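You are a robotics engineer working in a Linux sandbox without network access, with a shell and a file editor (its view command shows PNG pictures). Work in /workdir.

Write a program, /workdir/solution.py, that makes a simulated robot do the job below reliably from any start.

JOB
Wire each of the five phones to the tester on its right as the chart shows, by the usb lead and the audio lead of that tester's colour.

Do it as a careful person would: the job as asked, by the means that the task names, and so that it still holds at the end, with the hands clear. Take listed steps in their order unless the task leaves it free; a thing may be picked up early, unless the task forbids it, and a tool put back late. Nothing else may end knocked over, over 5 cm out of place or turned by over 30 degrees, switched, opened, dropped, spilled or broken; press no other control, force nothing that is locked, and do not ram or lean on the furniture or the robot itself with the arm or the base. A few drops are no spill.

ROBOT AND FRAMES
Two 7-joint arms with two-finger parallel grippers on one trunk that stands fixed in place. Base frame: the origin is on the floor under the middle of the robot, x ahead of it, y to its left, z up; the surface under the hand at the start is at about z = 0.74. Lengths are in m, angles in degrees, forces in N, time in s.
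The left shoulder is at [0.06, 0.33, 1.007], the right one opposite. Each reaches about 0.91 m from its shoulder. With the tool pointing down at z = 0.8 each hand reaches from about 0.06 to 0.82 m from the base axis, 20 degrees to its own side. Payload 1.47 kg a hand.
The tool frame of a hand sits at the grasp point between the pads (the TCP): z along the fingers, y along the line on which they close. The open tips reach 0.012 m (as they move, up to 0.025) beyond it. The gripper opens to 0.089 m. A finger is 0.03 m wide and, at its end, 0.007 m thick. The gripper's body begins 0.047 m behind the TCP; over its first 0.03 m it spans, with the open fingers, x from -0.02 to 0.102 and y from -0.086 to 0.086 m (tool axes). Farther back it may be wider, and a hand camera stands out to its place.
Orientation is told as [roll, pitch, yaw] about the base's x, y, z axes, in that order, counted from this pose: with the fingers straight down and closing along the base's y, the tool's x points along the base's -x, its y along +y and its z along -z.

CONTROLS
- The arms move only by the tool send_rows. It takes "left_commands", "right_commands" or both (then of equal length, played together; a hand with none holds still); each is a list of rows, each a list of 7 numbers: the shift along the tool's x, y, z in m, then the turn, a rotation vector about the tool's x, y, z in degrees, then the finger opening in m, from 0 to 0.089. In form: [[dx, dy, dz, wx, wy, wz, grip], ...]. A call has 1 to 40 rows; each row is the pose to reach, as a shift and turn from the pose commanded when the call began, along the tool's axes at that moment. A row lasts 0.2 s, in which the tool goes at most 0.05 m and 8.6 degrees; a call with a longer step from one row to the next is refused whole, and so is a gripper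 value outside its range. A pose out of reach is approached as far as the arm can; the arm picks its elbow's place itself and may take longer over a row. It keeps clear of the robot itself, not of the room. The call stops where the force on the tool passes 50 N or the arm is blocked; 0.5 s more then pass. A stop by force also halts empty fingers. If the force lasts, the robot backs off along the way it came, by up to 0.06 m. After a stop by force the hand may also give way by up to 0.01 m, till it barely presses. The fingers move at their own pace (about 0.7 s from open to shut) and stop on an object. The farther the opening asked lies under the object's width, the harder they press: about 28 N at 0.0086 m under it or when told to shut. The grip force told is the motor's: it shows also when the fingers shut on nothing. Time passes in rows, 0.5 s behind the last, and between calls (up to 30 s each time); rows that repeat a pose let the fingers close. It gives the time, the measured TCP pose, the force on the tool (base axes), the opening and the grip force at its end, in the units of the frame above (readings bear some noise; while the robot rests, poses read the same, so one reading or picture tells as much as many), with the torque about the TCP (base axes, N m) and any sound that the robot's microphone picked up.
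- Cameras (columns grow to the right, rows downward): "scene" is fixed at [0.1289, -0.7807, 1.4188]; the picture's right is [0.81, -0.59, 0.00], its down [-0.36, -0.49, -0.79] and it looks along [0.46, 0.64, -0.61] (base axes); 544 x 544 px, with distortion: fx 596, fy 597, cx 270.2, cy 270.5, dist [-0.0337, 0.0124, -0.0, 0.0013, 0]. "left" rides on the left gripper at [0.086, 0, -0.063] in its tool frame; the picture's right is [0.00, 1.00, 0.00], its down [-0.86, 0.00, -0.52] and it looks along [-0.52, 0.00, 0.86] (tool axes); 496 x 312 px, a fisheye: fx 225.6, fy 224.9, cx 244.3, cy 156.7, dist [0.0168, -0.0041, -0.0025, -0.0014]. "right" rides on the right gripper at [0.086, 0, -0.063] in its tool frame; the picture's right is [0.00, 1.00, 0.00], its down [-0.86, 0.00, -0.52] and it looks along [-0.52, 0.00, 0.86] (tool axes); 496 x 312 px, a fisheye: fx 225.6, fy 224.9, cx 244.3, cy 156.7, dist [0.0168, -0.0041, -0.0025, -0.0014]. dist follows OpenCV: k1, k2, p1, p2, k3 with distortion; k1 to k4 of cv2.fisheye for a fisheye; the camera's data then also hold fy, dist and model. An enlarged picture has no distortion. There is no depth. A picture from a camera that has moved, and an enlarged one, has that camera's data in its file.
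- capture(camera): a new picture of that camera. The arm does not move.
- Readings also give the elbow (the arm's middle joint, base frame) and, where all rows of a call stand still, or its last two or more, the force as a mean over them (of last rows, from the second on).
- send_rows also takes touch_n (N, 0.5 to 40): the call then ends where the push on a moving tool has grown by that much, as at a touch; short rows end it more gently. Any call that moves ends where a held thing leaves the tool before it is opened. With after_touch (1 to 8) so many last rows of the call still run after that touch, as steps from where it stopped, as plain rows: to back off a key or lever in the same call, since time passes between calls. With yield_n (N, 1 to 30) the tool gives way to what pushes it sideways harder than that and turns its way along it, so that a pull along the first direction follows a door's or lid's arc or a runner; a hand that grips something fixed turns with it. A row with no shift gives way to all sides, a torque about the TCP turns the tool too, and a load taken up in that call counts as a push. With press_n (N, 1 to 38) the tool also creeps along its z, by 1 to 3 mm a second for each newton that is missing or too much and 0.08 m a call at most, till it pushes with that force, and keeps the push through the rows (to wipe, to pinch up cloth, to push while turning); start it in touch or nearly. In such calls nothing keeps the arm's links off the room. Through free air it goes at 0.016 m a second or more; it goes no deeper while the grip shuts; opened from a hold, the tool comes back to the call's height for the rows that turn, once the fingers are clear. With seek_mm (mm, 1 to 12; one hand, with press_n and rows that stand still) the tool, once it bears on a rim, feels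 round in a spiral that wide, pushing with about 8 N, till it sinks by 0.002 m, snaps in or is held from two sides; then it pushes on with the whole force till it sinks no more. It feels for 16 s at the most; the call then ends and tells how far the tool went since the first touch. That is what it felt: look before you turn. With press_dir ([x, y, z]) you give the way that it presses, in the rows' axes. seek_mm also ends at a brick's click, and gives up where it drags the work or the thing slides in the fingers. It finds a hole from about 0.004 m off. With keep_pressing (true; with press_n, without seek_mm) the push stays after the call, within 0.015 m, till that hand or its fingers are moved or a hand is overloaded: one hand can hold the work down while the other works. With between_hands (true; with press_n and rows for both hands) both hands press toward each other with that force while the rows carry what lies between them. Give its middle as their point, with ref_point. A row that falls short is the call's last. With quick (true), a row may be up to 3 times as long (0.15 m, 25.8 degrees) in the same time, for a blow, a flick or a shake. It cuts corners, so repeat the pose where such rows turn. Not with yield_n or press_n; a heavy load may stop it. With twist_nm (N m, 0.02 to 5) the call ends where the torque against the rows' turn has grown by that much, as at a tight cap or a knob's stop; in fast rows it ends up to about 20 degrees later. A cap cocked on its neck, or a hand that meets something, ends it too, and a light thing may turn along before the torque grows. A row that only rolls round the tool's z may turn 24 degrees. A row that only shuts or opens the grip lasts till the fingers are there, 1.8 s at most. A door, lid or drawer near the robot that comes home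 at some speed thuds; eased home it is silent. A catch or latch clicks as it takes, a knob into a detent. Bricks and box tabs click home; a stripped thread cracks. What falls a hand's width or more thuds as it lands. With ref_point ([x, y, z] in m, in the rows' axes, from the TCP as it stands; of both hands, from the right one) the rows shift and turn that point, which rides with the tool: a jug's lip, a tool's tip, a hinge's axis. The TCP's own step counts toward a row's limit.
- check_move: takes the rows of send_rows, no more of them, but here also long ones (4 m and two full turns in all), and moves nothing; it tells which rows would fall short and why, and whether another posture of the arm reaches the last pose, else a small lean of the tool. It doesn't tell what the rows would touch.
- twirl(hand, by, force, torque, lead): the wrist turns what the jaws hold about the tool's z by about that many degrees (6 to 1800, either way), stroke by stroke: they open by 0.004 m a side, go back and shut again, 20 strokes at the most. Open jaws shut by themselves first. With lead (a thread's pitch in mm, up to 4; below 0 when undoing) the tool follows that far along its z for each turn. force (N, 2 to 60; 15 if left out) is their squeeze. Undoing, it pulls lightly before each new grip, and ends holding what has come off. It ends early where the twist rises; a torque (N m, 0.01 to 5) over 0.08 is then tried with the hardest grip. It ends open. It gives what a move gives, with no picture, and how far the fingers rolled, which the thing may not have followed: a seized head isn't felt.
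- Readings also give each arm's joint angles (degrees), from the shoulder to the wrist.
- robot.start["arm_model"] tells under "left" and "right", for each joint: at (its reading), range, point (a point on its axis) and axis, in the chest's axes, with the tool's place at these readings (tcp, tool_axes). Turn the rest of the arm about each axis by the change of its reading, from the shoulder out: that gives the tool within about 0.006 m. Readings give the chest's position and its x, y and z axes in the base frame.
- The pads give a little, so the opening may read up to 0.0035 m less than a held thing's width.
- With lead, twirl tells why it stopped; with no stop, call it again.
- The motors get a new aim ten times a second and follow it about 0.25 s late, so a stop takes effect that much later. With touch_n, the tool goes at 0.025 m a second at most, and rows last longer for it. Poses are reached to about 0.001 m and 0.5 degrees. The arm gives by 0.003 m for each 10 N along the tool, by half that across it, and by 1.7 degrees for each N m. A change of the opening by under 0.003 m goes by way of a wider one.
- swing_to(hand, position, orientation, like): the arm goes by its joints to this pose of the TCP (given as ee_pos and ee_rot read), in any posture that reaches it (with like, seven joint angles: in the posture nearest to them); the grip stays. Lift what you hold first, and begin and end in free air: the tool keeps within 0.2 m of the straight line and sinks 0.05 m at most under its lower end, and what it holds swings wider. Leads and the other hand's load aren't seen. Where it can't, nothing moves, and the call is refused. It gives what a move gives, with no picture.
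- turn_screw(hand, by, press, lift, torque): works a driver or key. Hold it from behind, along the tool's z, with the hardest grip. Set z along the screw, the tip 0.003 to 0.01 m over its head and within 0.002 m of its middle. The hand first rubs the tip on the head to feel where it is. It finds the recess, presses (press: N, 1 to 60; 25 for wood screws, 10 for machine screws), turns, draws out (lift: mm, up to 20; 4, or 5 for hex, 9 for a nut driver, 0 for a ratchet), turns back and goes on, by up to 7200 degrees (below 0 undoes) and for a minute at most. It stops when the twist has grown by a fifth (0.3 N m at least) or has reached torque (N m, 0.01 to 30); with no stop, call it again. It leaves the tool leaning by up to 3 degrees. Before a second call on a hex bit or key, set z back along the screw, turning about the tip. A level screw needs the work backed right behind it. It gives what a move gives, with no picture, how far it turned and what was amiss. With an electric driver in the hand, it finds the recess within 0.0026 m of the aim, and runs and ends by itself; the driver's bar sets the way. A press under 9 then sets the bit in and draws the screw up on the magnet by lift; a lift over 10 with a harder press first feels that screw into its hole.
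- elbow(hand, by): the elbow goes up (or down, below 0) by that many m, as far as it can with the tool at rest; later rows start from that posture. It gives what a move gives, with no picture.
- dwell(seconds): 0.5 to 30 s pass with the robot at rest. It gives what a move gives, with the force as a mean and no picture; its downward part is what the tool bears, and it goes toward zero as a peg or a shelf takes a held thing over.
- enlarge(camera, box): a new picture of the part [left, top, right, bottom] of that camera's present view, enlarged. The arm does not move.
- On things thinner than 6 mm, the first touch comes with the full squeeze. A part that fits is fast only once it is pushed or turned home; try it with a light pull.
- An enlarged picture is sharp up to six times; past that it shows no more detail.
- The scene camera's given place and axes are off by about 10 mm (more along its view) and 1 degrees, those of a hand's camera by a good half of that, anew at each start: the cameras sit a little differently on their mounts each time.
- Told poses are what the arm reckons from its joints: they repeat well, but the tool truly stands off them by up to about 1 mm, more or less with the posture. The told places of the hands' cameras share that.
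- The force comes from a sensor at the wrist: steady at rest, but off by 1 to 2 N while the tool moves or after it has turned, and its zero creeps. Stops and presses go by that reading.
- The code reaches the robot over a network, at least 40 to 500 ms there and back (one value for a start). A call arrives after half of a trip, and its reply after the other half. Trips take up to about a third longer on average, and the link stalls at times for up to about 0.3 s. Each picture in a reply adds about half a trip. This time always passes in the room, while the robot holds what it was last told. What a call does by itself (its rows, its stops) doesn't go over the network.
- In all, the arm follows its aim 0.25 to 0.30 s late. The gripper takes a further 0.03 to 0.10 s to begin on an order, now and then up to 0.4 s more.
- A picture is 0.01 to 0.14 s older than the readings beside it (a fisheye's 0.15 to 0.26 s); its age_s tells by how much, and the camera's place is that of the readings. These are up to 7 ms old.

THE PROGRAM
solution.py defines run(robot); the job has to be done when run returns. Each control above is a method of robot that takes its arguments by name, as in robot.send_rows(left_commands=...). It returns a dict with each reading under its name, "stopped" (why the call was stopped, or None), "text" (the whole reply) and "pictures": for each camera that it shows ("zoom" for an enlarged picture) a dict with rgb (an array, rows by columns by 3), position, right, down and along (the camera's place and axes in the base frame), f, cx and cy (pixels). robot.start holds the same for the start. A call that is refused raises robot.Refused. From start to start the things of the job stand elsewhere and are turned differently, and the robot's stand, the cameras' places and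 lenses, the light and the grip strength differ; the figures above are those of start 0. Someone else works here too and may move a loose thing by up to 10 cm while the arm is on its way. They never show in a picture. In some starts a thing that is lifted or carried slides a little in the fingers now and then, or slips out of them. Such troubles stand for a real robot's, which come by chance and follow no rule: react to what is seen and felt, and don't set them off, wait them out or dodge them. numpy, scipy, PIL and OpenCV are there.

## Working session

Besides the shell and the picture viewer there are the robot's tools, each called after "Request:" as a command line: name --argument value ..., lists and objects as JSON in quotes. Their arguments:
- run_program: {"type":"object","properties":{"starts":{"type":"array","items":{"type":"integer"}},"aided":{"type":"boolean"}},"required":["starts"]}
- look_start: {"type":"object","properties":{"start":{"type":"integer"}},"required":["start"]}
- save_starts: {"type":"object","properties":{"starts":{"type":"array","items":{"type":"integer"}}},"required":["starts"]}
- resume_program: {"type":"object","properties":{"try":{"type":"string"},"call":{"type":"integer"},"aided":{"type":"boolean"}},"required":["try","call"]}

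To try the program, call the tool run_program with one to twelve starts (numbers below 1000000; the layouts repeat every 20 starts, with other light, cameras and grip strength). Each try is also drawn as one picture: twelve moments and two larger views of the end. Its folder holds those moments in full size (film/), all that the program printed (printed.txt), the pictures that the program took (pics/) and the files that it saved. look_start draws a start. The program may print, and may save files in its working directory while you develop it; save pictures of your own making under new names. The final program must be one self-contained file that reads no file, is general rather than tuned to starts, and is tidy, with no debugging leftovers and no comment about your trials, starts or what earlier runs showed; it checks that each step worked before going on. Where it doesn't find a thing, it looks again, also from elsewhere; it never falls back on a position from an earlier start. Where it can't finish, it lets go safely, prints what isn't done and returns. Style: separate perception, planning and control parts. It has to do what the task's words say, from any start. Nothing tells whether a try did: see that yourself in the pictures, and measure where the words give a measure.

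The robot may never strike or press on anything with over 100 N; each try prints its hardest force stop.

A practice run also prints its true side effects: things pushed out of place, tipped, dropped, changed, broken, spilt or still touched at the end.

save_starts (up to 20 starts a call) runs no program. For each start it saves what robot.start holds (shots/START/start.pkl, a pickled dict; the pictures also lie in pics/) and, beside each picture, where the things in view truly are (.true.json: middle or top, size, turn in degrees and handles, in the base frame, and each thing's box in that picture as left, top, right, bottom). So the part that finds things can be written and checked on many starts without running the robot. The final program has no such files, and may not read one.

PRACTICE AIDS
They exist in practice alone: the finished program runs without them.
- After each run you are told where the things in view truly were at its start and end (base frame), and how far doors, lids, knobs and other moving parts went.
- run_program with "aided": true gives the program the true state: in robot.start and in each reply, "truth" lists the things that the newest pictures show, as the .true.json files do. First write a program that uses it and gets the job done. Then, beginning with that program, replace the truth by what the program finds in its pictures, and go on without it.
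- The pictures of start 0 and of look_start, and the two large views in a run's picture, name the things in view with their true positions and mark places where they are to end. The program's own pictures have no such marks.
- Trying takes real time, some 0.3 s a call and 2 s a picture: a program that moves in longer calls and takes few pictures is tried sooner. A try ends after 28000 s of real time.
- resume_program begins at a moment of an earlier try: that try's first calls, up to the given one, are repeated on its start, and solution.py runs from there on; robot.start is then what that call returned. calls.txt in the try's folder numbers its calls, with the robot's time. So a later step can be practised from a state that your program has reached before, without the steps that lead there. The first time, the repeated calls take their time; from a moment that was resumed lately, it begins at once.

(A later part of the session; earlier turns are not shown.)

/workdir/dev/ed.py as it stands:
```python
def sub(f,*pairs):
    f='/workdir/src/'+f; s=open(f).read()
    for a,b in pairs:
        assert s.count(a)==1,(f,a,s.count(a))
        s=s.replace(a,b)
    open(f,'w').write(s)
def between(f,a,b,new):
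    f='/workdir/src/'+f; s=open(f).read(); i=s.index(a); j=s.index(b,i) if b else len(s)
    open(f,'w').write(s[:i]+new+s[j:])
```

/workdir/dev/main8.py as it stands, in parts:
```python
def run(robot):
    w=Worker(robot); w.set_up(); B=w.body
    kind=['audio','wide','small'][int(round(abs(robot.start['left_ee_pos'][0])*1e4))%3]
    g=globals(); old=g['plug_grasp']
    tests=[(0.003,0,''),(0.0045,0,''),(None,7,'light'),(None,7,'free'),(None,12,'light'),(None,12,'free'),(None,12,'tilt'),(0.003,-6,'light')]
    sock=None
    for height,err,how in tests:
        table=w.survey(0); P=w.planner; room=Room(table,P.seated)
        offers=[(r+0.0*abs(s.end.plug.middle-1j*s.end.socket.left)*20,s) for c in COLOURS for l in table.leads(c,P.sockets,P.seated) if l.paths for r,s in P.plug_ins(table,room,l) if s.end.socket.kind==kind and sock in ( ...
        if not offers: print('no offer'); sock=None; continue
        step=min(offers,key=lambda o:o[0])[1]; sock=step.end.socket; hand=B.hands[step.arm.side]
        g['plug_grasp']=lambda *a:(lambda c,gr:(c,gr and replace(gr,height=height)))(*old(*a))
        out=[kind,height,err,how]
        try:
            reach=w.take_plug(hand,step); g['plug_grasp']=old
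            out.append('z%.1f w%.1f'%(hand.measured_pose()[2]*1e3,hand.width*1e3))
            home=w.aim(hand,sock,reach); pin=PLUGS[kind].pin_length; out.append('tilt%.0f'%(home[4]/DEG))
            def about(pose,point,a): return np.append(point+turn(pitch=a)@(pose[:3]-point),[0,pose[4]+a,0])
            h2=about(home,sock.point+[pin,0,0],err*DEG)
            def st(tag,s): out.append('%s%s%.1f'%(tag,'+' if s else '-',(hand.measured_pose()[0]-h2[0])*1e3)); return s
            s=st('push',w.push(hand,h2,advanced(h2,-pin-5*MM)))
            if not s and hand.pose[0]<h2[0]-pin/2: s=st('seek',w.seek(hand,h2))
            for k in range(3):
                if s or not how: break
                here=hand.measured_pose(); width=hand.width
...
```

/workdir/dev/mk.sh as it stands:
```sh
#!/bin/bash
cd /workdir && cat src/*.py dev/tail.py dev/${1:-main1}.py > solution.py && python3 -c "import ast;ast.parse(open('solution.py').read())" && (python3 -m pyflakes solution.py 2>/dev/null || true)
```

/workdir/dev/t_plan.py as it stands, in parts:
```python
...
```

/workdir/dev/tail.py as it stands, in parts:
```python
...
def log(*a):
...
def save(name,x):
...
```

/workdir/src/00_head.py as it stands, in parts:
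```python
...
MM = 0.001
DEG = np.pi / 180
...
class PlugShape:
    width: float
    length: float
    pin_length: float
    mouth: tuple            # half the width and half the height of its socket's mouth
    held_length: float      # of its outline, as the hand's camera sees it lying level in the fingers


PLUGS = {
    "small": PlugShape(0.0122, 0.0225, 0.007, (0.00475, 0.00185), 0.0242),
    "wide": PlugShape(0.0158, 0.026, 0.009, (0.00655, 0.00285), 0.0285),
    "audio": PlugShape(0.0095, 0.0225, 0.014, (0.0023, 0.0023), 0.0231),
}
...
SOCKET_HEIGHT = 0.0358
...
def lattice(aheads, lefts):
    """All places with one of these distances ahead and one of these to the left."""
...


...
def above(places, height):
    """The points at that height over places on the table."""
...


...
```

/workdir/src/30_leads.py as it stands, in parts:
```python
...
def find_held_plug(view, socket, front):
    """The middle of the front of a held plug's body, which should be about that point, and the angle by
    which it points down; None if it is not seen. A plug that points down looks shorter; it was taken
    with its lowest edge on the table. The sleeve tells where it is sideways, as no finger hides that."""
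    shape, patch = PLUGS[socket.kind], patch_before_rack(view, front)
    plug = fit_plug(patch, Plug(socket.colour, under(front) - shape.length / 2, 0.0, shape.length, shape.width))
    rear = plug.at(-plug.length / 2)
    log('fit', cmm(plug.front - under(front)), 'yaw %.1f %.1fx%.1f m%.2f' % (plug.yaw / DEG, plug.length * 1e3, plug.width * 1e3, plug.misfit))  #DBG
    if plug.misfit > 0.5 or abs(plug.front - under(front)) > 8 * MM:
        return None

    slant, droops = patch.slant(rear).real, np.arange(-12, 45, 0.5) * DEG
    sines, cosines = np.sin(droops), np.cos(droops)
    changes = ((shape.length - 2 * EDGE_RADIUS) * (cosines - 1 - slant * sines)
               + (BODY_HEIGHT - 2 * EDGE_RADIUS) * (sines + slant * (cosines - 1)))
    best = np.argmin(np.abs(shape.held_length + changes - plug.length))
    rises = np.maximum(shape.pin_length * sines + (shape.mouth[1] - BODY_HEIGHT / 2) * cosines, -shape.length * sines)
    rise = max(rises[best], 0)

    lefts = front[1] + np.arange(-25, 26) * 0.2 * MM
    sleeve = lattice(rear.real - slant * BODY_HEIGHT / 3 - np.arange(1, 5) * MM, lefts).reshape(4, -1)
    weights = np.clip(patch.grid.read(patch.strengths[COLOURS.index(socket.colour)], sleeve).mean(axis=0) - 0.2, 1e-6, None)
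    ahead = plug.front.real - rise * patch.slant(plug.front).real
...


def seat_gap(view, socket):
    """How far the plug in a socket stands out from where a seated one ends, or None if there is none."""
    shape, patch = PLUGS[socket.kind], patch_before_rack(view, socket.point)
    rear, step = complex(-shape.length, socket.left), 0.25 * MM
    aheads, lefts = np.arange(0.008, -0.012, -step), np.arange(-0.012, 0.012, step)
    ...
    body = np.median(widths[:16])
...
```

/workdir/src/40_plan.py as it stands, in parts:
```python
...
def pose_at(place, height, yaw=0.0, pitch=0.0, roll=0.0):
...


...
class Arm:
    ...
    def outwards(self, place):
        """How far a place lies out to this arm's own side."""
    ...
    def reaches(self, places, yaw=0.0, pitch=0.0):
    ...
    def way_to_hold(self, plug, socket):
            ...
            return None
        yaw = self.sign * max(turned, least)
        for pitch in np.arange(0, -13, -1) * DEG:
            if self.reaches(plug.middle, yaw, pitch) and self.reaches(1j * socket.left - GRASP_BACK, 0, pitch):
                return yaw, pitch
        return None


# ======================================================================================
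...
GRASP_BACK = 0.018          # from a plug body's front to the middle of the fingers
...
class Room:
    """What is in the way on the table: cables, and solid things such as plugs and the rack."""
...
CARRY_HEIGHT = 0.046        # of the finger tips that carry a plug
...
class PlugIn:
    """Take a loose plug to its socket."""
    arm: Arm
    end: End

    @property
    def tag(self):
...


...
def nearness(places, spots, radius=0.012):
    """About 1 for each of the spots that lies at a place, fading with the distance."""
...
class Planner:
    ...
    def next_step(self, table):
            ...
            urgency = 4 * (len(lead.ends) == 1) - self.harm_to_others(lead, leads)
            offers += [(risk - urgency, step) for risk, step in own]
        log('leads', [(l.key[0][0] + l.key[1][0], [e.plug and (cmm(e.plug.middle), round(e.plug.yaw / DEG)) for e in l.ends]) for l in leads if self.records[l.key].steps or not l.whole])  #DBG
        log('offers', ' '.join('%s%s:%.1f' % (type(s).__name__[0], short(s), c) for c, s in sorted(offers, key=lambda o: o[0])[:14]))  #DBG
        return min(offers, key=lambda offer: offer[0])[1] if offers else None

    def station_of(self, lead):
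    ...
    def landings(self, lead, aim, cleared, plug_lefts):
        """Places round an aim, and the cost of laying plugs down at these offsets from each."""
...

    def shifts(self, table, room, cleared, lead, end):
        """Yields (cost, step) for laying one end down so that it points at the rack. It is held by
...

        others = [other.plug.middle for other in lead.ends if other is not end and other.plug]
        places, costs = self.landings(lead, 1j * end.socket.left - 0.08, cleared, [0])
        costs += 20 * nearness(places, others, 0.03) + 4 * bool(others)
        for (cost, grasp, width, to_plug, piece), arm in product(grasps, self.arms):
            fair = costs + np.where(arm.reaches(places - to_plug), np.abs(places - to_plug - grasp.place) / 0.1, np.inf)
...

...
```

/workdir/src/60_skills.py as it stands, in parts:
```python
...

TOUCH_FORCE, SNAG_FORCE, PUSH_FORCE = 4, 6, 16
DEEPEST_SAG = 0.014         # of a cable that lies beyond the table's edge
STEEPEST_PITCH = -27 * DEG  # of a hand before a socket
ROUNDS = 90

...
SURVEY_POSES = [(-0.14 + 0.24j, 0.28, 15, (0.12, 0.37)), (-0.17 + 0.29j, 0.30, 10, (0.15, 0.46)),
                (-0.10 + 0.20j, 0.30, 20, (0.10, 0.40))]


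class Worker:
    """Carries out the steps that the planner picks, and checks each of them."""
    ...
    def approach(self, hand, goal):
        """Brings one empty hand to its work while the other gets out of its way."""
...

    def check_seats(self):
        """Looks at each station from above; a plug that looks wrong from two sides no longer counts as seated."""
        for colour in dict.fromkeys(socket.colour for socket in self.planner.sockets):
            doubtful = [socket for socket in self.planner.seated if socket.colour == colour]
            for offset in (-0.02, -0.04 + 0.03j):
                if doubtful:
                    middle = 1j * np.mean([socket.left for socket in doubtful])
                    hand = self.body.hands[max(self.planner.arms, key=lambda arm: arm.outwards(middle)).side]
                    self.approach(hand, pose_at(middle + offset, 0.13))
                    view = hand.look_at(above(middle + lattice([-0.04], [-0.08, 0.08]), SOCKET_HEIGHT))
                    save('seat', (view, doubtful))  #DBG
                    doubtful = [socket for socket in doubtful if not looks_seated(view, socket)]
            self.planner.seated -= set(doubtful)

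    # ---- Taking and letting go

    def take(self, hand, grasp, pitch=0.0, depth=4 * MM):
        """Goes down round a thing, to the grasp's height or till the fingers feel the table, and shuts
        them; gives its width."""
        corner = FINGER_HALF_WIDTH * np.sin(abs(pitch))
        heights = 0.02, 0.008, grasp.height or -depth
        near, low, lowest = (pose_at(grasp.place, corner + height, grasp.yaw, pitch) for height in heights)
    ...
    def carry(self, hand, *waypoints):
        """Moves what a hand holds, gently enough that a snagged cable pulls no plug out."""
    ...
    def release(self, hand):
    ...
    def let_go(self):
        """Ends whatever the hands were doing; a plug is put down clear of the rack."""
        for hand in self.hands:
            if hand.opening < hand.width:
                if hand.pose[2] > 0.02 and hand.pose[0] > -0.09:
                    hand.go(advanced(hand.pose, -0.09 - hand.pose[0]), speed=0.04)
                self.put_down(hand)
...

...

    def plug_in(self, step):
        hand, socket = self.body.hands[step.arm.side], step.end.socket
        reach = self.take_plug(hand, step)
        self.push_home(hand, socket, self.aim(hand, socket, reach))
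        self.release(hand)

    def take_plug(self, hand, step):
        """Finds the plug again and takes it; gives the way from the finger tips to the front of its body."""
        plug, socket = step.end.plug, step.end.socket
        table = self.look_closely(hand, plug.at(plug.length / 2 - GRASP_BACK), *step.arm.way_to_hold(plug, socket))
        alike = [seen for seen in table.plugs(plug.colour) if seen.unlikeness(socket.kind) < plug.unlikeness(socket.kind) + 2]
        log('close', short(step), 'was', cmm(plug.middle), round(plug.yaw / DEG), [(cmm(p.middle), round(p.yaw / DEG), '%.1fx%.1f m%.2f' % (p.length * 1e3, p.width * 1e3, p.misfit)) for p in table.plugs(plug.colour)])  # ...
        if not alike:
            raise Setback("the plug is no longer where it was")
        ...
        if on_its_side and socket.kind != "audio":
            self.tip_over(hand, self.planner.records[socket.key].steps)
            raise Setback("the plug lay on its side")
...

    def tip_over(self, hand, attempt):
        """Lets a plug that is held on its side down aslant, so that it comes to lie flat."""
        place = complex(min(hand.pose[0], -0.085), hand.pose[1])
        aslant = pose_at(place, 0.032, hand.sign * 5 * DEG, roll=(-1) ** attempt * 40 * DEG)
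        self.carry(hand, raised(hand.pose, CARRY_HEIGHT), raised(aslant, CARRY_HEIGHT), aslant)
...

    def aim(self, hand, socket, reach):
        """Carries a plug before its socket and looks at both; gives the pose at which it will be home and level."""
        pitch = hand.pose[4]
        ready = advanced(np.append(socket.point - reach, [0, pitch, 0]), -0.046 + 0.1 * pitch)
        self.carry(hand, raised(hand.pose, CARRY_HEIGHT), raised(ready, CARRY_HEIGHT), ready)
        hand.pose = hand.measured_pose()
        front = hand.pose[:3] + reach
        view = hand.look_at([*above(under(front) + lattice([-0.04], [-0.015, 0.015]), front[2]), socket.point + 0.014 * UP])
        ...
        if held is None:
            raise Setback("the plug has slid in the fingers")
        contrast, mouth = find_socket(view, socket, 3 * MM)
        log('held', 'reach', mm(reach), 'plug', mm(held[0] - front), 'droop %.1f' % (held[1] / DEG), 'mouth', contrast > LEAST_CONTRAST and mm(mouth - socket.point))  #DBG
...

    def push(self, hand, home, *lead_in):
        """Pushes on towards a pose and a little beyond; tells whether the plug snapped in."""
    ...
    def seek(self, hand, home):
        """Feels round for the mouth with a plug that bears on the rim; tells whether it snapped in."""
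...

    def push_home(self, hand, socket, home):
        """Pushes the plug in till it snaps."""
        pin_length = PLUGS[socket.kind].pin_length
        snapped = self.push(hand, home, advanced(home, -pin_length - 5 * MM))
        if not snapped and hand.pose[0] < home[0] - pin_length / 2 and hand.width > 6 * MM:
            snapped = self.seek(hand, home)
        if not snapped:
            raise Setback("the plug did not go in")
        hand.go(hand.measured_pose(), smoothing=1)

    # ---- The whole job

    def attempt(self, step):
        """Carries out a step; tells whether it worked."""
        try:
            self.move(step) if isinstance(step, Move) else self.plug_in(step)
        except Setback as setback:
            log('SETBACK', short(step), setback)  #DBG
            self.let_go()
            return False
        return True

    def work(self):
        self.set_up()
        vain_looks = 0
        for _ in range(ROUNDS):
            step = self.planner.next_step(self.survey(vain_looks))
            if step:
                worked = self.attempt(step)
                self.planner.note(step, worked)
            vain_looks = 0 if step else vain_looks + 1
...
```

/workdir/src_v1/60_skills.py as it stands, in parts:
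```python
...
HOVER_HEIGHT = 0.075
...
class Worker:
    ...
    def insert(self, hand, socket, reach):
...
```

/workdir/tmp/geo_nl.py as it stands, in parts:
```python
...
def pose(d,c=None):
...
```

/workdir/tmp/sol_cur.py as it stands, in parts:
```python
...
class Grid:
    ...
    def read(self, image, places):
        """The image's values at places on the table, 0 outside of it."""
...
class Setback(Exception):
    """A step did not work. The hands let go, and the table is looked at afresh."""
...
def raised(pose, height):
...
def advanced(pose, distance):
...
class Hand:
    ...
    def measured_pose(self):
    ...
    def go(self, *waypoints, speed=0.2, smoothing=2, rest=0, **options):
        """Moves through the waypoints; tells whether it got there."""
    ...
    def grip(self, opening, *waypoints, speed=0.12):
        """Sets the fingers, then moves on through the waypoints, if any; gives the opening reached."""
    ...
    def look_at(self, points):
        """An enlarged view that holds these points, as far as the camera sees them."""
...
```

```bash
cd /workdir && cat > /tmp/e.py <<'E'
import sys; sys.path.insert(0,'dev')
from ed import *
sub('00_head.py',("    held_length: float      # of its outline, as the hand's camera sees it lying level in the fingers\n",
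"    held_length: float      # of its outline, as the hand's camera sees it lying level in the fingers\n    seated_length: float    # by which its body stands out from the face when it is home\n"),
("0.0242)","0.0242, 0.0225)"),("0.0285)","0.0285, 0.026)"),("0.0231)","0.0231, 0.0211)"))
sub('30_leads.py',("rear, step = complex(-shape.length, socket.left), 0.25 * MM","rear, step = complex(-shape.seated_length, socket.left), 0.25 * MM"))
sub('40_plan.py',
('''        yaw = self.sign * max(turned, least)
        for pitch in np.arange(0, -13, -1) * DEG:
            if self.reaches(plug.middle, yaw, pitch) and self.reaches(1j * socket.left - GRASP_BACK, 0, pitch):
                return yaw, pitch
        return None
''','''        yaw = self.sign * max(turned, least)
        return next(((yaw, pitch) for pitch in self.pitches_at(socket) if self.reaches(plug.middle, yaw, pitch)), None)

    def pitches_at(self, socket):
        """The pitches at which the hand reaches a socket, the most upright first."""
        return [pitch for pitch in np.arange(0, -13, -1) * DEG if self.reaches(1j * socket.left - GRASP_BACK, 0, pitch)]
'''),
('''    """Take a loose plug to its socket."""
    arm: Arm
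    end: End
''','''    """Take a loose plug to its socket."""
    arm: Arm
    end: End
    refuge: complex = None  # a free place for it, should it not go in
'''),
('''            offers += [(risk - urgency, step) for risk, step in own]''','''            offers += [(risk - urgency, step, lead) for risk, step in own]'''),
('''for c, s in sorted(offers''','''for c, s, _ in sorted(offers'''),
('''        return min(offers, key=lambda offer: offer[0])[1] if offers else None
''','''        if not offers:
            return None
        _, step, lead = min(offers, key=lambda offer: offer[0])
        if isinstance(step, PlugIn):
            places, costs = self.landings_of_end(lead, step.end, Room(table, self.seated, lead))
            step.refuge = places[np.argmin(costs + 100 * ~step.arm.reaches(places))]
        return step
'''),
('''        others = [other.plug.middle for other in lead.ends if other is not end and other.plug]
        places, costs = self.landings(lead, 1j * end.socket.left - 0.08, cleared, [0])
        costs += 20 * nearness(places, others, 0.03) + 4 * bool(others)
''','''        places, costs = self.landings_of_end(lead, end, cleared)
        costs += 4 * (len(lead.ends) == 2)
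'''),
('''    def shifts(self, table''','''    def landings_of_end(self, lead, end, cleared):
        """The same for one plug, which should lie before its socket and away from its lead's other plug."""
        places, costs = self.landings(lead, 1j * end.socket.left - 0.08, cleared, [0])
        return places, costs + 20 * nearness(places, [plug.middle for plug in lead.plugs if plug is not end.plug], 0.03)

    def shifts(self, table'''))
between('60_skills.py','    def check_seats','    # ---- Taking and','''    def check_seats(self):
        """Looks at each station from above, and again from elsewhere while a plug looks wrong. One that
        stands out is pushed home; one that is missing no longer counts as seated."""
        for colour in dict.fromkeys(socket.colour for socket in self.planner.sockets):
            doubtful = [socket for socket in self.planner.seated if socket.colour == colour]
            for offset in (-0.02, -0.04 + 0.03j, -0.03 - 0.02j):
                if not doubtful:
                    break
                middle = 1j * np.mean([socket.left for socket in doubtful])
                arm = max(self.planner.arms, key=lambda arm: arm.outwards(middle))
                hand = self.body.hands[arm.side]
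                self.approach(hand, pose_at(middle + offset, 0.13))
                view = hand.look_at(above(middle + lattice([-0.04], [-0.08, 0.08]), SOCKET_HEIGHT))
                save('seat', (view, doubtful))  #DBG
                gaps = {socket: seat_gap(view, socket) for socket in doubtful}
                log('gaps', colour, [(s.kind, g and round(g * 1e3, 1)) for s, g in gaps.items()])  #DBG
                doubtful = [socket for socket, gap in gaps.items()
                            if gap is None or gap > LOOSE_GAP and not self.press_home(arm, socket, gap)]
            self.planner.seated -= set(doubtful)

''')
between('60_skills.py','    def plug_in','    def take_plug','''    def plug_in(self, step):
        hand, socket = self.body.hands[step.arm.side], step.end.socket
        reach = self.take_plug(hand, step)
        ready = advanced(np.append(socket.point - reach, [0, hand.pose[4], 0]), -READY_GAP + 0.1 * hand.pose[4])
        self.carry(hand, raised(hand.pose, CARRY_HEIGHT), raised(ready, CARRY_HEIGHT), ready)
        home = self.aim(hand, socket, reach)
        if home is None or not self.push_home(hand, socket, home):
            hand.go(advanced(hand.pose, ready[0] - hand.pose[0]), speed=0.04)
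            self.carry(hand, raised(hand.pose, CARRY_HEIGHT), pose_at(step.refuge - GRASP_BACK / 3, CARRY_HEIGHT, 0, hand.pose[4]))
            raise Setback("the plug did not go in")
        self.release(hand)

''')
sub('60_skills.py',
('TOUCH_FORCE, SNAG_FORCE, PUSH_FORCE = 4, 6, 16\n','TOUCH_FORCE, SNAG_FORCE, PUSH_FORCE = 4, 6, 16\nREADY_GAP = 0.046           # between the face and a plug that is being aimed\nLOOSE_GAP = 0.0012          # by which a plug may seem to stand out, and still be home\n'),
("self.tip_over(hand, self.planner.records[socket.key].steps)","self.tip_over(hand, step.refuge, self.planner.records[socket.key].steps)"),
("def tip_over(self, hand, attempt):","def tip_over(self, hand, place, attempt):"),
("        place = complex(min(hand.pose[0], -0.085), hand.pose[1])\n",""),
('''        """Carries a plug before its socket and looks at both; gives the pose at which it will be home and level."""
        pitch = hand.pose[4]
        ready = advanced(np.append(socket.point - reach, [0, pitch, 0]), -0.046 + 0.1 * pitch)
        self.carry(hand, raised(hand.pose, CARRY_HEIGHT), raised(ready, CARRY_HEIGHT), ready)
        hand.pose = hand.measured_pose()
''','''        """Looks at a held plug and its socket; gives the pose at which it will be home and level,
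        or None if it is not in the fingers as it should be."""
        pitch = hand.pose[4]
        hand.pose = hand.measured_pose()
'''),
('''            raise Setback("the plug has slid in the fingers")
''','''            return None
'''),
('''        """Ends whatever the hands were doing; a plug is put down clear of the rack."""''','''        """Ends whatever the hands were doing; what they hold is put down clear of the rack."""'''),
("hand.pose[0] > -0.09:\n                    hand.go(advanced(hand.pose, -0.09 - hand.pose[0]), speed=0.04)","hand.pose[0] > -0.06:\n                    hand.go(advanced(hand.pose, -0.06 - hand.pose[0]), speed=0.04)"),
)
between('60_skills.py','    def push_home','    # ---- The whole job','''    def push_home(self, hand, socket, home):
        """Pushes the plug in; tells whether it snapped home. One that jams on its way is let go for a moment,
        so that its socket lines it up."""
        shape = PLUGS[socket.kind]
        entered = home[0] - 0.55 * shape.pin_length
        snapped = self.push(hand, home, advanced(home, -shape.pin_length - 5 * MM))
        if not snapped and hand.pose[0] < entered and hand.width > 6 * MM:
            snapped = self.seek(hand, home)
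        for _ in range(2):
            if not snapped and hand.pose[0] > entered and hand.width > 6 * MM:
                hand.go(advanced(hand.measured_pose(), -1.5 * MM), smoothing=1)
                hand.grip(hand.width + 3 * MM, np.append(hand.pose[0] - 2 * MM, home[1:]))
                snapped = hand.grip(0.0) > 6 * MM and self.push(hand, home)
        hand.go(hand.measured_pose(), smoothing=1)
        return snapped

    def press_home(self, arm, socket, gap):
        """Takes a plug that stands out of its socket and pushes it; tells whether it is home then."""
        hand, pitch = self.body.hands[arm.side], min(arm.pitches_at(socket), key=abs, default=0.0)
        home = pose_at(1j * socket.left - GRASP_BACK - 2 * MM, SOCKET_HEIGHT - 3 * MM, 0, pitch)
        hand.opening = PLUGS[socket.kind].width + 5 * MM
        self.approach(hand, raised(advanced(home, -gap), HOVER_HEIGHT))
        worked = hand.go(advanced(home, -gap), touch_n=TOUCH_FORCE) and hand.grip(0.0) > 6 * MM
        if worked:
            worked = self.push(hand, home) or hand.pose[0] < home[0] + 3 * MM - gap / 2 and gap < 2 * LOOSE_GAP
            hand.go(hand.measured_pose(), smoothing=1)
        self.release(hand)
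        return worked

''')
E
python3 /tmp/e.py; grep -n "touch" /dev/null; grep -h -A1 '^push True' runs/012_start0/log.txt | head -12 | cut -c1-250; grep -h -B1 '^push True' runs/012_start1/log.txt | head -12 | cut -c1-250
```

```text
push True [2.7 0.4 -0.4 0.0 0.6 -0.1]
    r 69.5 1 [-16.6 -184.7 34.9 0.0 0.6 -0.1] err [0.0 0.0 0.1 0.0 0.0 0.0] F [-0.8 -0.3 -1. ] w 15.8 [ -46   53   69  108  -57   63 -134] e1.17   
--
push True [2.2 0.1 -0.4 0.4 0.8 -0.1]
    l 118.2 1 [-18.1 130.9 33.9 0.4 8.1 -0.1] err [-0.0 -0.0 0.0 0.0 0.0 0.1] F [-0.5 -0.3  0.2] w 15.8 [ -22   62   67   88  -53   76 -127] e1.12   
--
push True [-1.7 0.2 0.4 0.1 0.4 -0.1]
    l 160.8 1 [-20.5 131.2 31.3 0.1 0.5 -0.1] err [-0.0 -0.0 -0.2 -0.3 -0.4 0.0] F [-0.4  0.4  0.1] w 15.8 [ -26   57   66   99  -57   65 -122] e1.15   
--
push True [-0.4 0.2 0.9 -0.1 -0.2 -0.1]
    l 264.4 1 [-20.0 131.4 31.9 -0.1 -0.2 -0.1] err [0.1 -0.1 -0.2 -0.4 -0.4 0.3] F [-1.4 -1.8  0. ] w 15.8 [ -24   52   61  100  -52   61 -124] e1.17   
--
    r 67.3 18 [-12.0 -184.0 34.8 0.0 0.0 0.0] err [-4.4 0.6 0.4 -0.1 0.7 0.1] F [-11.6  -2.4   3.7] w 16.0 [ -39   60   68   94  -60   70 -137] e1.14  snap 
push True [2.6 0.6 0.4 -0.1 0.7 0.1]
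--
    r 117.1 18 [-11.4 -184.0 33.1 0.0 2.0 0.0] err [-4.7 0.6 -0.9 -0.1 0.6 0.1] F [-11.   -0.7   2.7] w 16.0 [ -37   60   66   92  -56   70 -139] e1.14  snap 
push True [2.3 0.6 -0.9 -0.1 0.6 0.1]
--
    r 153.3 18 [-12.5 -183.9 33.1 0.0 2.0 0.0] err [-4.6 0.4 -0.8 0.1 0.4 0.2] F [-11.1  -1.3   1.9] w 16.0 [ -37   59   65   93  -55   69 -139] e1.14  snap 
push True [2.4 0.4 -0.8 0.1 0.4 0.2]
--
    r 196.5 4 [-11.6 -183.7 34.9 0.0 6.7 0.3] err [-5.8 0.2 -0.7 -0.2 0.7 -0.2] F [-14.7  -2.3   2.2] w 16.0 [ -32   60   63   86  -51   75 -142] e1.13  snap 
push True [1.2 0.2 -0.7 -0.2 0.7 -0.2]
--
```

```bash
cd /workdir && cat > /tmp/e.py <<'E'
import sys; sys.path.insert(0,'dev')
from ed import *
sub('60_skills.py',
("LOOSE_GAP = 0.0012          # by which a plug may seem to stand out, and still be home\n",""),
("                (-0.10 + 0.20j, 0.30, 20, (0.10, 0.40))]\n","                (-0.10 + 0.20j, 0.30, 20, (0.10, 0.40))]\n# For the pictures of a wired station: the hand's offset from it, and how far a plug that is home may seem to stand out.\nSEAT_CHECKS = [(-0.02, 1.2 * MM), (-0.04 + 0.03j, 1.6 * MM), (-0.03 - 0.02j, 2.2 * MM)]\n"),
("for offset in (-0.02, -0.04 + 0.03j, -0.03 - 0.02j):","for offset, limit in SEAT_CHECKS:"),
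('''                doubtful = [socket for socket, gap in gaps.items()
                            if gap is None or gap > LOOSE_GAP and not self.press_home(arm, socket, gap)]
''','''                doubtful = [socket for socket, gap in gaps.items() if gap is None or gap > limit]
                for socket in (socket for socket in doubtful if gaps[socket]):
                    self.press_home(arm, socket, gaps[socket])
'''),
('''pushes it; tells whether it is home then."""''','''pushes it on."""'''),
('''        worked = hand.go(advanced(home, -gap), touch_n=TOUCH_FORCE) and hand.grip(0.0) > 6 * MM
        if worked:
            worked = self.push(hand, home) or hand.pose[0] < home[0] + 3 * MM - gap / 2 and gap < 2 * LOOSE_GAP
''','''        if hand.go(advanced(home, -gap), touch_n=TOUCH_FORCE) and hand.grip(0.0) > 6 * MM:
            self.push(hand, home)
'''),
("        self.release(hand)\n        return worked\n","        self.release(hand)\n"),
("GRASP_BACK - 2 * MM, SOCKET","GRASP_BACK - 4 * MM, SOCKET"))
E
python3 /tmp/e.py
cat > dev/main1.py <<'E'
import os
_run=run
def run(robot):
    try: _run(robot)
    finally:
        L=open('log.txt').read().split('\n')
        print('wall %.0f cpu %.0f'%(_tm.time()-_t0,_tm.process_time()),'moves',sum(l.startswith('move') for l in L),'seeks',sum(l.startswith('seek') for l in L),'setbacks',sum(l.startswith('SETBACK') for l in L))
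E
cat > dev/an.py <<'E'
# compact story of a run: one line per irregular step
import sys,re,glob
for run in sorted(r for a in sys.argv[1:] for r in glob.glob('/workdir/runs/'+a)):
    out=[]; last=''
    for l in open(f'{run}/log.txt'):
        l=l.strip(); p=l.split()
        if l.startswith('saved'):
            last=p[1][0]+p[2]
            if p[1]=='survey': out.append(['s'+p[2]])
        elif not out: continue
        elif l.startswith('offers'): out[-1].append(p[1].split(':')[1] if len(p)>1 else 'NONE')
        elif l.startswith('move'): out[-1].append(f'MOVE {p[1]} {last} {p[-1]}')
        elif l.startswith('close'): out[-1].append(f'{p[1]} {last}')
        elif l.startswith('held'):
            d=float(re.search(r'droop (\S+)',l)[1]); out[-1].append(last+('' if abs(d)<5 else f' DROOP{d:.0f}'))
        elif l.startswith('push') or l.startswith('seek'):
            out[-1].append('ok' if p[1]=='True' and p[0]=='push' else f'{p[0].upper()}-{p[1][0]}{p[2]}]')
        elif l.startswith('SETBACK'): out[-1].append('!!'+' '.join(p[3:] if p[2]=='the' else p[2:]))
        elif l.startswith('gaps') and re.search(r'None|\((\'\w+\'), (np.float\d+\()?(1\.[3-9]|[2-9])',l): out[-1].append('GAPS'+l[4:].replace('np.float64',''))
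    s='== '+run[14:]+': '; reg=False
    for o in out:
        t=' '.join(o)
        if len(o)==5 and o[-1]=='ok' and not re.search('[A-Z]',t): s+=' '+o[2].split()[0]; reg=True
        else: s+='\n  '+t+' ;'
    print(s)
E
cat > dev/hl.sh <<'E'
#!/bin/bash
# high-level log of steps FROM..TO:  hl.sh run from to [width] [all]
awk -v a=$2 -v b=$3 -v all=$5 '/^saved/{last=$2 sprintf("%02d",$3); if($2=="survey"){n=$3; if(n>=a&&n<=b) printf "[s%d]\n",$3}; next} n<a||n>b{next} /^swung/{next} /^    /&&!all{next} {if($1=="close"||$1=="move"||$1=="held") print last, $0; else print $0}' /workdir/runs/$1/log.txt | sed 's/np.float64//g; s/time: .*//' | cut -c1-${4:-220}
E
dev/mk.sh; python3 dev/t_plan.py 012_start0 1 | tail -3 | cut -c1-300
```

```text
leads []
offers Prup/l:2.1 Pbut/r:2.2 Ppat/r:3.1 Pyut/l:3.6 Prap/l:3.7 Pgup/r:4.0 Pgup/l:4.0 Prut/l:4.8 Pbup/r:5.3 Pput/r:5.3 Ppap/r:6.0 Pbap/r:6.2 Pyup/l:6.8 Pgut/r:7.0
   0.6+1.4s
```

Request:
run_program --starts '[20,21,23,27,31,32,36,25]'

```text
start 20: the program ran to its end; ended at 1256 s after 548 calls; force stops 0; side effects: none; picture: runs/013_start20/film.png
truly, at the start (base frame, m): red charging lead middle [0.37, 0.101, 0.743]; red small usb plug middle [0.468, 0.123, 0.744], turned -90.0 degrees; red wide usb plug middle [0.468, 0.081, 0.744], turned -90.0 degrees; red audio lead middle [0.34, 0.16, 0.742]; red audio plug middle [0.433, 0.205, 0.744], turned -76.0 degrees; red audio plug middle [0.443, 0.164, 0.744], turned -76.0 degrees; yellow charging lead middle [0.398, 0.369, 0.742]; yellow small usb plug middle [0.495, 0.345, 0.744], turned -116.0 degrees; yellow wide usb plug middle [0.477, 0.307, 0.744], turned -116.0 degrees; yellow audio lead middle [0.387, 0.027, 0.742]; yellow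 audio plug middle [0.489, 0.011, 0.744], turned -110.0 degrees; yellow audio plug middle [0.474, -0.029, 0.744], turned -109.0 degrees; green charging lead middle [0.405, -0.165, 0.742]; green small usb plug middle [0.504, -0.15, 0.744], turned -93.0 degrees; green wide usb plug middle [0.501, -0.192, 0.744], turned -93.0 degrees; green audio lead middle [0.44, 0.123, 0.742]
truly, at the end (base frame, m): red charging lead middle [0.493, 0.276, 0.759]; red small usb plug middle [0.589, 0.306, 0.776], turned -90.0 degrees; red wide usb plug middle [0.589, 0.247, 0.776], turned -90.0 degrees; red audio lead middle [0.54, 0.217, 0.773]; red audio plug middle [0.592, 0.332, 0.776], turned -89.0 degrees; red audio plug middle [0.593, 0.215, 0.776], turned -90.0 degrees; yellow charging lead middle [0.507, 0.141, 0.765]; yellow small usb plug middle [0.589, 0.148, 0.776], turned -90.0 degrees; yellow wide usb plug middle [0.589, 0.09, 0.777], turned -90.0 degrees; yellow audio lead middle [0.5, 0.116, 0.754]; yellow audio plug middle [0.593, 0.174, 0.776], turned -90.0 degrees; yellow audio plug middle [0.593, 0.057, 0.776], turned -90.0 degrees; green charging lead middle [0.493, -0.041, 0.759]; green small usb plug middle [0.589, -0.009, 0.776], turned -90.0 degrees; green wide usb plug middle [0.589, -0.069, 0.776], turned -90.0 degrees; green audio lead middle [0.497, -0.042, 0.757]
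All plugs are seated.
wall 1819 cpu 73 moves 7 seeks 0 setbacks 7

start 21: the program ran to its end; ended at 1000 s after 484 calls; force stops 0; side effects: none; picture: runs/013_start21/film.png
truly, at the start (base frame, m): red charging lead middle [0.445, 0.115, 0.742]; red small usb plug middle [0.53, 0.173, 0.744], turned -66.0 degrees; red wide usb plug middle [0.54, 0.134, 0.745], turned -64.0 degrees; red audio lead middle [0.499, 0.301, 0.742]; red audio plug middle [0.598, 0.27, 0.744], turned -119.0 degrees; red audio plug middle [0.577, 0.233, 0.744], turned -119.0 degrees; yellow charging lead middle [0.397, 0.339, 0.742]; yellow small usb plug middle [0.495, 0.353, 0.744], turned -94.0 degrees; yellow wide usb plug middle [0.493, 0.311, 0.745], turned -94.0 degrees; yellow audio lead middle [0.493, -0.007, 0.742]; yellow audio plug middle [0.59, 0.027, 0.744], turned -82.0 degrees; yellow audio plug middle [0.595, -0.014, 0.744], turned -82.0 degrees; green charging lead middle [0.479, -0.193, 0.742]; green small usb plug middle [0.568, -0.148, 0.744], turned -75.0 degrees; green wide usb plug middle [0.579, -0.188, 0.744], turned -75.0 degrees; green audio lead middle [0.513, 0.087, 0.743]
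truly, at the end (base frame, m): red charging lead middle [0.549, 0.252, 0.761]; red small usb plug middle [0.639, 0.306, 0.776], turned -90.0 degrees; red wide usb plug middle [0.639, 0.247, 0.777], turned -90.0 degrees; red audio lead middle [0.547, 0.272, 0.758]; red audio plug middle [0.643, 0.332, 0.776], turned -90.0 degrees; red audio plug middle [0.643, 0.215, 0.776], turned -90.0 degrees; yellow charging lead middle [0.544, 0.121, 0.76]; yellow small usb plug middle [0.639, 0.148, 0.776], turned -90.0 degrees; yellow wide usb plug middle [0.639, 0.089, 0.777], turned -90.0 degrees; yellow audio lead middle [0.546, 0.113, 0.761]; yellow audio plug middle [0.643, 0.174, 0.776], turned -90.0 degrees; yellow audio plug middle [0.643, 0.057, 0.776], turned -90.0 degrees; green charging lead middle [0.547, -0.056, 0.756]; green small usb plug middle [0.639, -0.009, 0.776], turned -90.0 degrees; green wide usb plug middle [0.639, -0.069, 0.775], turned -90.0 degrees; green audio lead middle [0.551, -0.031, 0.756]
All plugs are seated.
wall 1488 cpu 71 moves 8 seeks 0 setbacks 7

start 23: the program ran to its end; ended at 1764 s after 1085 calls; force stops 1, the hardest at 62 N; side effects: none; picture: runs/013_start23/film.png
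truly, at the start (base frame, m): red charging lead middle [0.355, 0.024, 0.742]; red small usb plug middle [0.441, 0.075, 0.744], turned -71.0 degrees; red wide usb plug middle [0.454, 0.035, 0.744], turned -71.0 degrees; red audio lead middle [0.406, 0.132, 0.742]; red audio plug middle [0.509, 0.141, 0.744], turned -97.0 degrees; red audio plug middle [0.504, 0.099, 0.744], turned -97.0 degrees; yellow charging lead middle [0.386, 0.235, 0.742]; yellow small usb plug middle [0.485, 0.248, 0.744], turned -94.0 degrees; yellow wide usb plug middle [0.482, 0.206, 0.744], turned -94.0 degrees; yellow audio lead middle [0.387, -0.118, 0.742]; yellow audio plug middle [0.486, -0.088, 0.744], turned -85.0 degrees; yellow audio plug middle [0.49, -0.13, 0.744], turned -85.0 degrees; green charging lead middle [0.326, -0.273, 0.742]; green small usb plug middle [0.42, -0.239, 0.744], turned -82.0 degrees; green wide usb plug middle [0.426, -0.28, 0.744], turned -82.0 degrees; green audio lead middle [0.362, -0.042, 0.742]
truly, at the end (base frame, m): red charging lead middle [0.523, 0.068, 0.761]; red small usb plug middle [0.535, 0.137, 0.747], turned -90.0 degrees; red wide usb plug middle [0.539, 0.147, 0.775], turned -90.0 degrees; red audio lead middle [0.448, 0.163, 0.76]; red audio plug middle [0.543, 0.232, 0.776], turned -90.0 degrees; red audio plug middle [0.543, 0.115, 0.776], turned -86.0 degrees; yellow charging lead middle [0.46, 0.041, 0.766]; yellow small usb plug middle [0.539, 0.048, 0.775], turned 90.0 degrees; yellow wide usb plug middle [0.539, -0.011, 0.776], turned -90.0 degrees; yellow audio lead middle [0.449, 0.003, 0.757]; yellow audio plug middle [0.543, 0.074, 0.776], turned -90.0 degrees; yellow audio plug middle [0.543, -0.043, 0.776],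 turned -90.0 degrees; green charging lead middle [0.467, -0.103, 0.762]; green small usb plug middle [0.538, -0.105, 0.776], turned -107.0 degrees; green wide usb plug middle [0.539, -0.169, 0.777], turned -90.0 degrees; green audio lead middle [0.458, -0.111, 0.759]
Not done: red usb lead into the phone.
Not done: red usb lead into the tester.
Not done: green audio lead into the phone.
wall 2977 cpu 133 moves 32 seeks 2 setbacks 32

start 27: the program ran to its end; ended at 1395 s after 815 calls; force stops 1, the hardest at 56 N; side effects: none; picture: runs/013_start27/film.png
truly, at the start (base frame, m): red charging lead middle [0.498, 0.104, 0.744]; red small usb plug middle [0.593, 0.139, 0.744], turned -79.0 degrees; red wide usb plug middle [0.596, 0.1, 0.744], turned -82.0 degrees; red audio lead middle [0.417, 0.194, 0.742]; red audio plug middle [0.519, 0.198, 0.744], turned -98.0 degrees; red audio plug middle [0.516, 0.163, 0.744], turned -98.0 degrees; yellow charging lead middle [0.473, 0.23, 0.743]; yellow small usb plug middle [0.556, 0.287, 0.744], turned -68.0 degrees; yellow wide usb plug middle [0.57, 0.247, 0.744], turned -69.0 degrees; yellow audio lead middle [0.503, -0.037, 0.742]; yellow audio plug middle [0.606, -0.033, 0.744], turned -100.0 degrees; yellow audio plug middle [0.599, -0.075, 0.744], turned -100.0 degrees; green charging lead middle [0.412, -0.214, 0.742]; green small usb plug middle [0.507, -0.184, 0.744], turned -84.0 degrees; green wide usb plug middle [0.511, -0.225, 0.744], turned -84.0 degrees; green audio lead middle [0.494, 0.08, 0.744]
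truly, at the end (base frame, m): red charging lead middle [0.545, 0.228, 0.755]; red small usb plug middle [0.639, 0.256, 0.776], turned -90.0 degrees; red wide usb plug middle [0.639, 0.197, 0.776], turned -90.0 degrees; red audio lead middle [0.555, 0.196, 0.759]; red audio plug middle [0.643, 0.282, 0.776], turned -90.0 degrees; red audio plug middle [0.643, 0.165, 0.776], turned -90.0 degrees; yellow charging lead middle [0.545, 0.094, 0.755]; yellow small usb plug middle [0.586, 0.075, 0.748], turned -55.0 degrees; yellow wide usb plug middle [0.629, 0.038, 0.745], turned -114.0 degrees; yellow audio lead middle [0.581, 0.029, 0.764]; yellow audio plug middle [0.642, 0.124, 0.776], turned -89.0 degrees; yellow audio plug middle [0.643, 0.007, 0.776], turned -90.0 degrees; green charging lead middle [0.544, -0.082, 0.76]; green small usb plug middle [0.639, -0.06, 0.776], turned -90.0 degrees; green wide usb plug middle [0.639, -0.119, 0.776], turned -90.0 degrees; green audio lead middle [0.626, -0.057, 0.78]
Not done: yellow usb lead into the phone.
Not done: yellow usb lead into the tester.
wall 2305 cpu 108 moves 20 seeks 3 setbacks 17

start 31: the program ran to its end; ended at 1317 s after 666 calls; force stops 2, the hardest at 57 N; side effects: none; picture: runs/013_start31/film.png
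truly, at the start (base frame, m): red charging lead middle [0.327, 0.141, 0.743]; red small usb plug middle [0.418, 0.187, 0.744], turned -72.0 degrees; red wide usb plug middle [0.424, 0.149, 0.744], turned -75.0 degrees; red audio lead middle [0.405, 0.246, 0.742]; red audio plug middle [0.498, 0.291, 0.744], turned -76.0 degrees; red audio plug middle [0.508, 0.25, 0.744], turned -76.0 degrees; yellow charging lead middle [0.312, 0.372, 0.742]; yellow small usb plug middle [0.405, 0.335, 0.744], turned -124.0 degrees; yellow wide usb plug middle [0.381, 0.301, 0.744], turned -124.0 degrees; yellow audio lead middle [0.374, 0.018, 0.742]; yellow audio plug middle [0.477, 0.006, 0.744], turned -109.0 degrees; yellow audio plug middle [0.463, -0.034, 0.744], turned -109.0 degrees; green charging lead middle [0.312, -0.15, 0.744]; green small usb plug middle [0.409, -0.146, 0.744], turned -98.0 degrees; green wide usb plug middle [0.409, -0.182, 0.745], turned -100.0 degrees; green audio lead middle [0.401, 0.141, 0.742]
truly, at the end (base frame, m): red charging lead middle [0.447, 0.261, 0.765]; red small usb plug middle [0.538, 0.306, 0.776], turned -91.0 degrees; red wide usb plug middle [0.539, 0.247, 0.776], turned -90.0 degrees; red audio lead middle [0.456, 0.246, 0.756]; red audio plug middle [0.543, 0.332, 0.776], turned -90.0 degrees; red audio plug middle [0.543, 0.215, 0.776], turned -90.0 degrees; yellow charging lead middle [0.449, 0.138, 0.76]; yellow small usb plug middle [0.539, 0.148, 0.776], turned -90.0 degrees; yellow wide usb plug middle [0.539, 0.089, 0.776], turned -90.0 degrees; yellow audio lead middle [0.449, 0.102, 0.76]; yellow audio plug middle [0.543, 0.174, 0.776], turned -89.0 degrees; yellow audio plug middle [0.543, 0.057, 0.776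], turned -90.0 degrees; green charging lead middle [0.443, -0.038, 0.757]; green small usb plug middle [0.539, -0.01, 0.776], turned -90.0 degrees; green wide usb plug middle [0.538, -0.069, 0.775], turned -90.0 degrees; green audio lead middle [0.448, -0.031, 0.76]
All plugs are seated.
wall 2008 cpu 90 moves 16 seeks 1 setbacks 13

start 32: the program ran to its end; ended at 1297 s after 653 calls; force stops 0; side effects: none; picture: runs/013_start32/film.png
truly, at the start (base frame, m): red charging lead middle [0.534, 0.235, 0.745]; red small usb plug middle [0.633, 0.234, 0.744], turned -104.0 degrees; red wide usb plug middle [0.623, 0.193, 0.744], turned -104.0 degrees; red audio lead middle [0.46, 0.24, 0.742]; red audio plug middle [0.545, 0.3, 0.744], turned -67.0 degrees; red audio plug middle [0.561, 0.263, 0.744], turned -67.0 degrees; yellow charging lead middle [0.504, 0.317, 0.743]; yellow small usb plug middle [0.574, 0.389, 0.744], turned -57.0 degrees; yellow wide usb plug middle [0.596, 0.353, 0.744], turned -58.0 degrees; yellow audio lead middle [0.554, 0.03, 0.742]; yellow audio plug middle [0.651, 0.064, 0.744], turned -83.0 degrees; yellow audio plug middle [0.657, 0.022, 0.744], turned -83.0 degrees; green charging lead middle [0.541, -0.12, 0.742]; green small usb plug middle [0.638, -0.097, 0.744], turned -88.0 degrees; green wide usb plug middle [0.64, -0.139, 0.744], turned -88.0 degrees; green audio lead middle [0.503, 0.162, 0.742]
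truly, at the end (base frame, m): red charging lead middle [0.677, 0.375, 0.786]; red small usb plug middle [0.689, 0.356, 0.776], turned -90.0 degrees; red wide usb plug middle [0.687, 0.299, 0.777], turned -96.0 degrees; red audio lead middle [0.618, 0.282, 0.773]; red audio plug middle [0.692, 0.382, 0.776], turned -89.0 degrees; red audio plug middle [0.693, 0.265, 0.776], turned -90.0 degrees; yellow charging lead middle [0.594, 0.167, 0.759]; yellow small usb plug middle [0.689, 0.198, 0.776], turned -90.0 degrees; yellow wide usb plug middle [0.689, 0.139, 0.776], turned -90.0 degrees; yellow audio lead middle [0.596, 0.165, 0.76]; yellow audio plug middle [0.693, 0.224, 0.776], turned -90.0 degrees; yellow audio plug middle [0.693, 0.107, 0.776], turned -90.0 degrees; green charging lead middle [0.594, 0.009, 0.757]; green small usb plug middle [0.689, 0.04, 0.776], turned -90.0 degrees; green wide usb plug middle [0.689, -0.019, 0.775], turned -90.0 degrees; green audio lead middle [0.596, 0.008, 0.761]
Broke off: the hand did not get to its place.
All plugs are seated.
wall 2102 cpu 91 moves 18 seeks 0 setbacks 12

start 36: the program ran to its end; ended at 1146 s after 525 calls; force stops 0; side effects: none; picture: runs/013_start36/film.png
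truly, at the start (base frame, m): red charging lead middle [0.396, 0.128, 0.742]; red small usb plug middle [0.496, 0.129, 0.744], turned -102.0 degrees; red wide usb plug middle [0.487, 0.088, 0.744], turned -102.0 degrees; red audio lead middle [0.347, 0.245, 0.742]; red audio plug middle [0.443, 0.208, 0.744], turned -123.0 degrees; red audio plug middle [0.421, 0.173, 0.744], turned -123.0 degrees; yellow charging lead middle [0.371, 0.316, 0.742]; yellow small usb plug middle [0.469, 0.3, 0.744], turned -111.0 degrees; yellow wide usb plug middle [0.454, 0.261, 0.744], turned -111.0 degrees; yellow audio lead middle [0.343, -0.017, 0.743]; yellow audio plug middle [0.446, -0.032, 0.744], turned -109.0 degrees; yellow audio plug middle [0.431, -0.07, 0.744], turned -110.0 degrees; green charging lead middle [0.365, -0.196, 0.743]; green small usb plug middle [0.463, -0.204, 0.744], turned -104.0 degrees; green wide usb plug middle [0.455, -0.241, 0.744], turned -108.0 degrees; green audio lead middle [0.369, 0.018, 0.742]
truly, at the end (base frame, m): red charging lead middle [0.443, 0.228, 0.759]; red small usb plug middle [0.539, 0.256, 0.776], turned -90.0 degrees; red wide usb plug middle [0.539, 0.197, 0.776], turned -90.0 degrees; red audio lead middle [0.452, 0.21, 0.762]; red audio plug middle [0.543, 0.282, 0.776], turned -90.0 degrees; red audio plug middle [0.543, 0.165, 0.776], turned -90.0 degrees; yellow charging lead middle [0.444, 0.07, 0.76]; yellow small usb plug middle [0.539, 0.098, 0.776], turned -90.0 degrees; yellow wide usb plug middle [0.539, 0.039, 0.776], turned -90.0 degrees; yellow audio lead middle [0.45, 0.049, 0.759]; yellow audio plug middle [0.543, 0.124, 0.776], turned -90.0 degrees; yellow audio plug middle [0.543, 0.007, 0.776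], turned -90.0 degrees; green charging lead middle [0.458, -0.114, 0.758]; green small usb plug middle [0.539, -0.06, 0.776], turned -87.0 degrees; green wide usb plug middle [0.539, -0.119, 0.775], turned -90.0 degrees; green audio lead middle [0.455, -0.069, 0.76]
All plugs are seated.
wall 1718 cpu 84 moves 8 seeks 0 setbacks 6

start 25: the program ran to its end; ended at 993 s after 577 calls; force stops 0; side effects: none; picture: runs/013_start25/film.png
truly, at the start (base frame, m): red charging lead middle [0.462, 0.21, 0.742]; red small usb plug middle [0.562, 0.217, 0.744], turned -98.0 degrees; red wide usb plug middle [0.556, 0.175, 0.744], turned -98.0 degrees; red audio lead middle [0.537, 0.255, 0.742]; red audio plug middle [0.632, 0.286, 0.744], turned -76.0 degrees; red audio plug middle [0.642, 0.246, 0.744], turned -76.0 degrees; yellow charging lead middle [0.442, 0.355, 0.742]; yellow small usb plug middle [0.54, 0.375, 0.744], turned -91.0 degrees; yellow wide usb plug middle [0.539, 0.333, 0.744], turned -91.0 degrees; yellow audio lead middle [0.554, -0.026, 0.742]; yellow audio plug middle [0.642, 0.028, 0.744], turned -70.0 degrees; yellow audio plug middle [0.656, -0.012, 0.744], turned -70.0 degrees; green charging lead middle [0.531, -0.125, 0.743]; green small usb plug middle [0.626, -0.102, 0.744], turned -86.0 degrees; green wide usb plug middle [0.632, -0.143, 0.744], turned -89.0 degrees; green audio lead middle [0.559, 0.141, 0.742]
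truly, at the end (base frame, m): red charging lead middle [0.593, 0.333, 0.76]; red small usb plug middle [0.689, 0.356, 0.776], turned -90.0 degrees; red wide usb plug middle [0.689, 0.297, 0.776], turned -90.0 degrees; red audio lead middle [0.597, 0.331, 0.759]; red audio plug middle [0.693, 0.382, 0.776], turned -90.0 degrees; red audio plug middle [0.693, 0.265, 0.776], turned -90.0 degrees; yellow charging lead middle [0.594, 0.166, 0.759]; yellow small usb plug middle [0.689, 0.198, 0.776], turned -90.0 degrees; yellow wide usb plug middle [0.689, 0.139, 0.776], turned -90.0 degrees; yellow audio lead middle [0.6, 0.149, 0.758]; yellow audio plug middle [0.693, 0.224, 0.776], turned -90.0 degrees; yellow audio plug middle [0.693, 0.107, 0.776], turned -90.0 degrees; green charging lead middle [0.586, -0.05, 0.752]; green small usb plug middle [0.652, -0.101, 0.744], turned -124.0 degrees; green wide usb plug middle [0.689, -0.019, 0.776], turned -90.0 degrees; green audio lead middle [0.599, 0.01, 0.758]
Not done: green usb lead into the phone.
wall 1430 cpu 84 moves 16 seeks 0 setbacks 14
```

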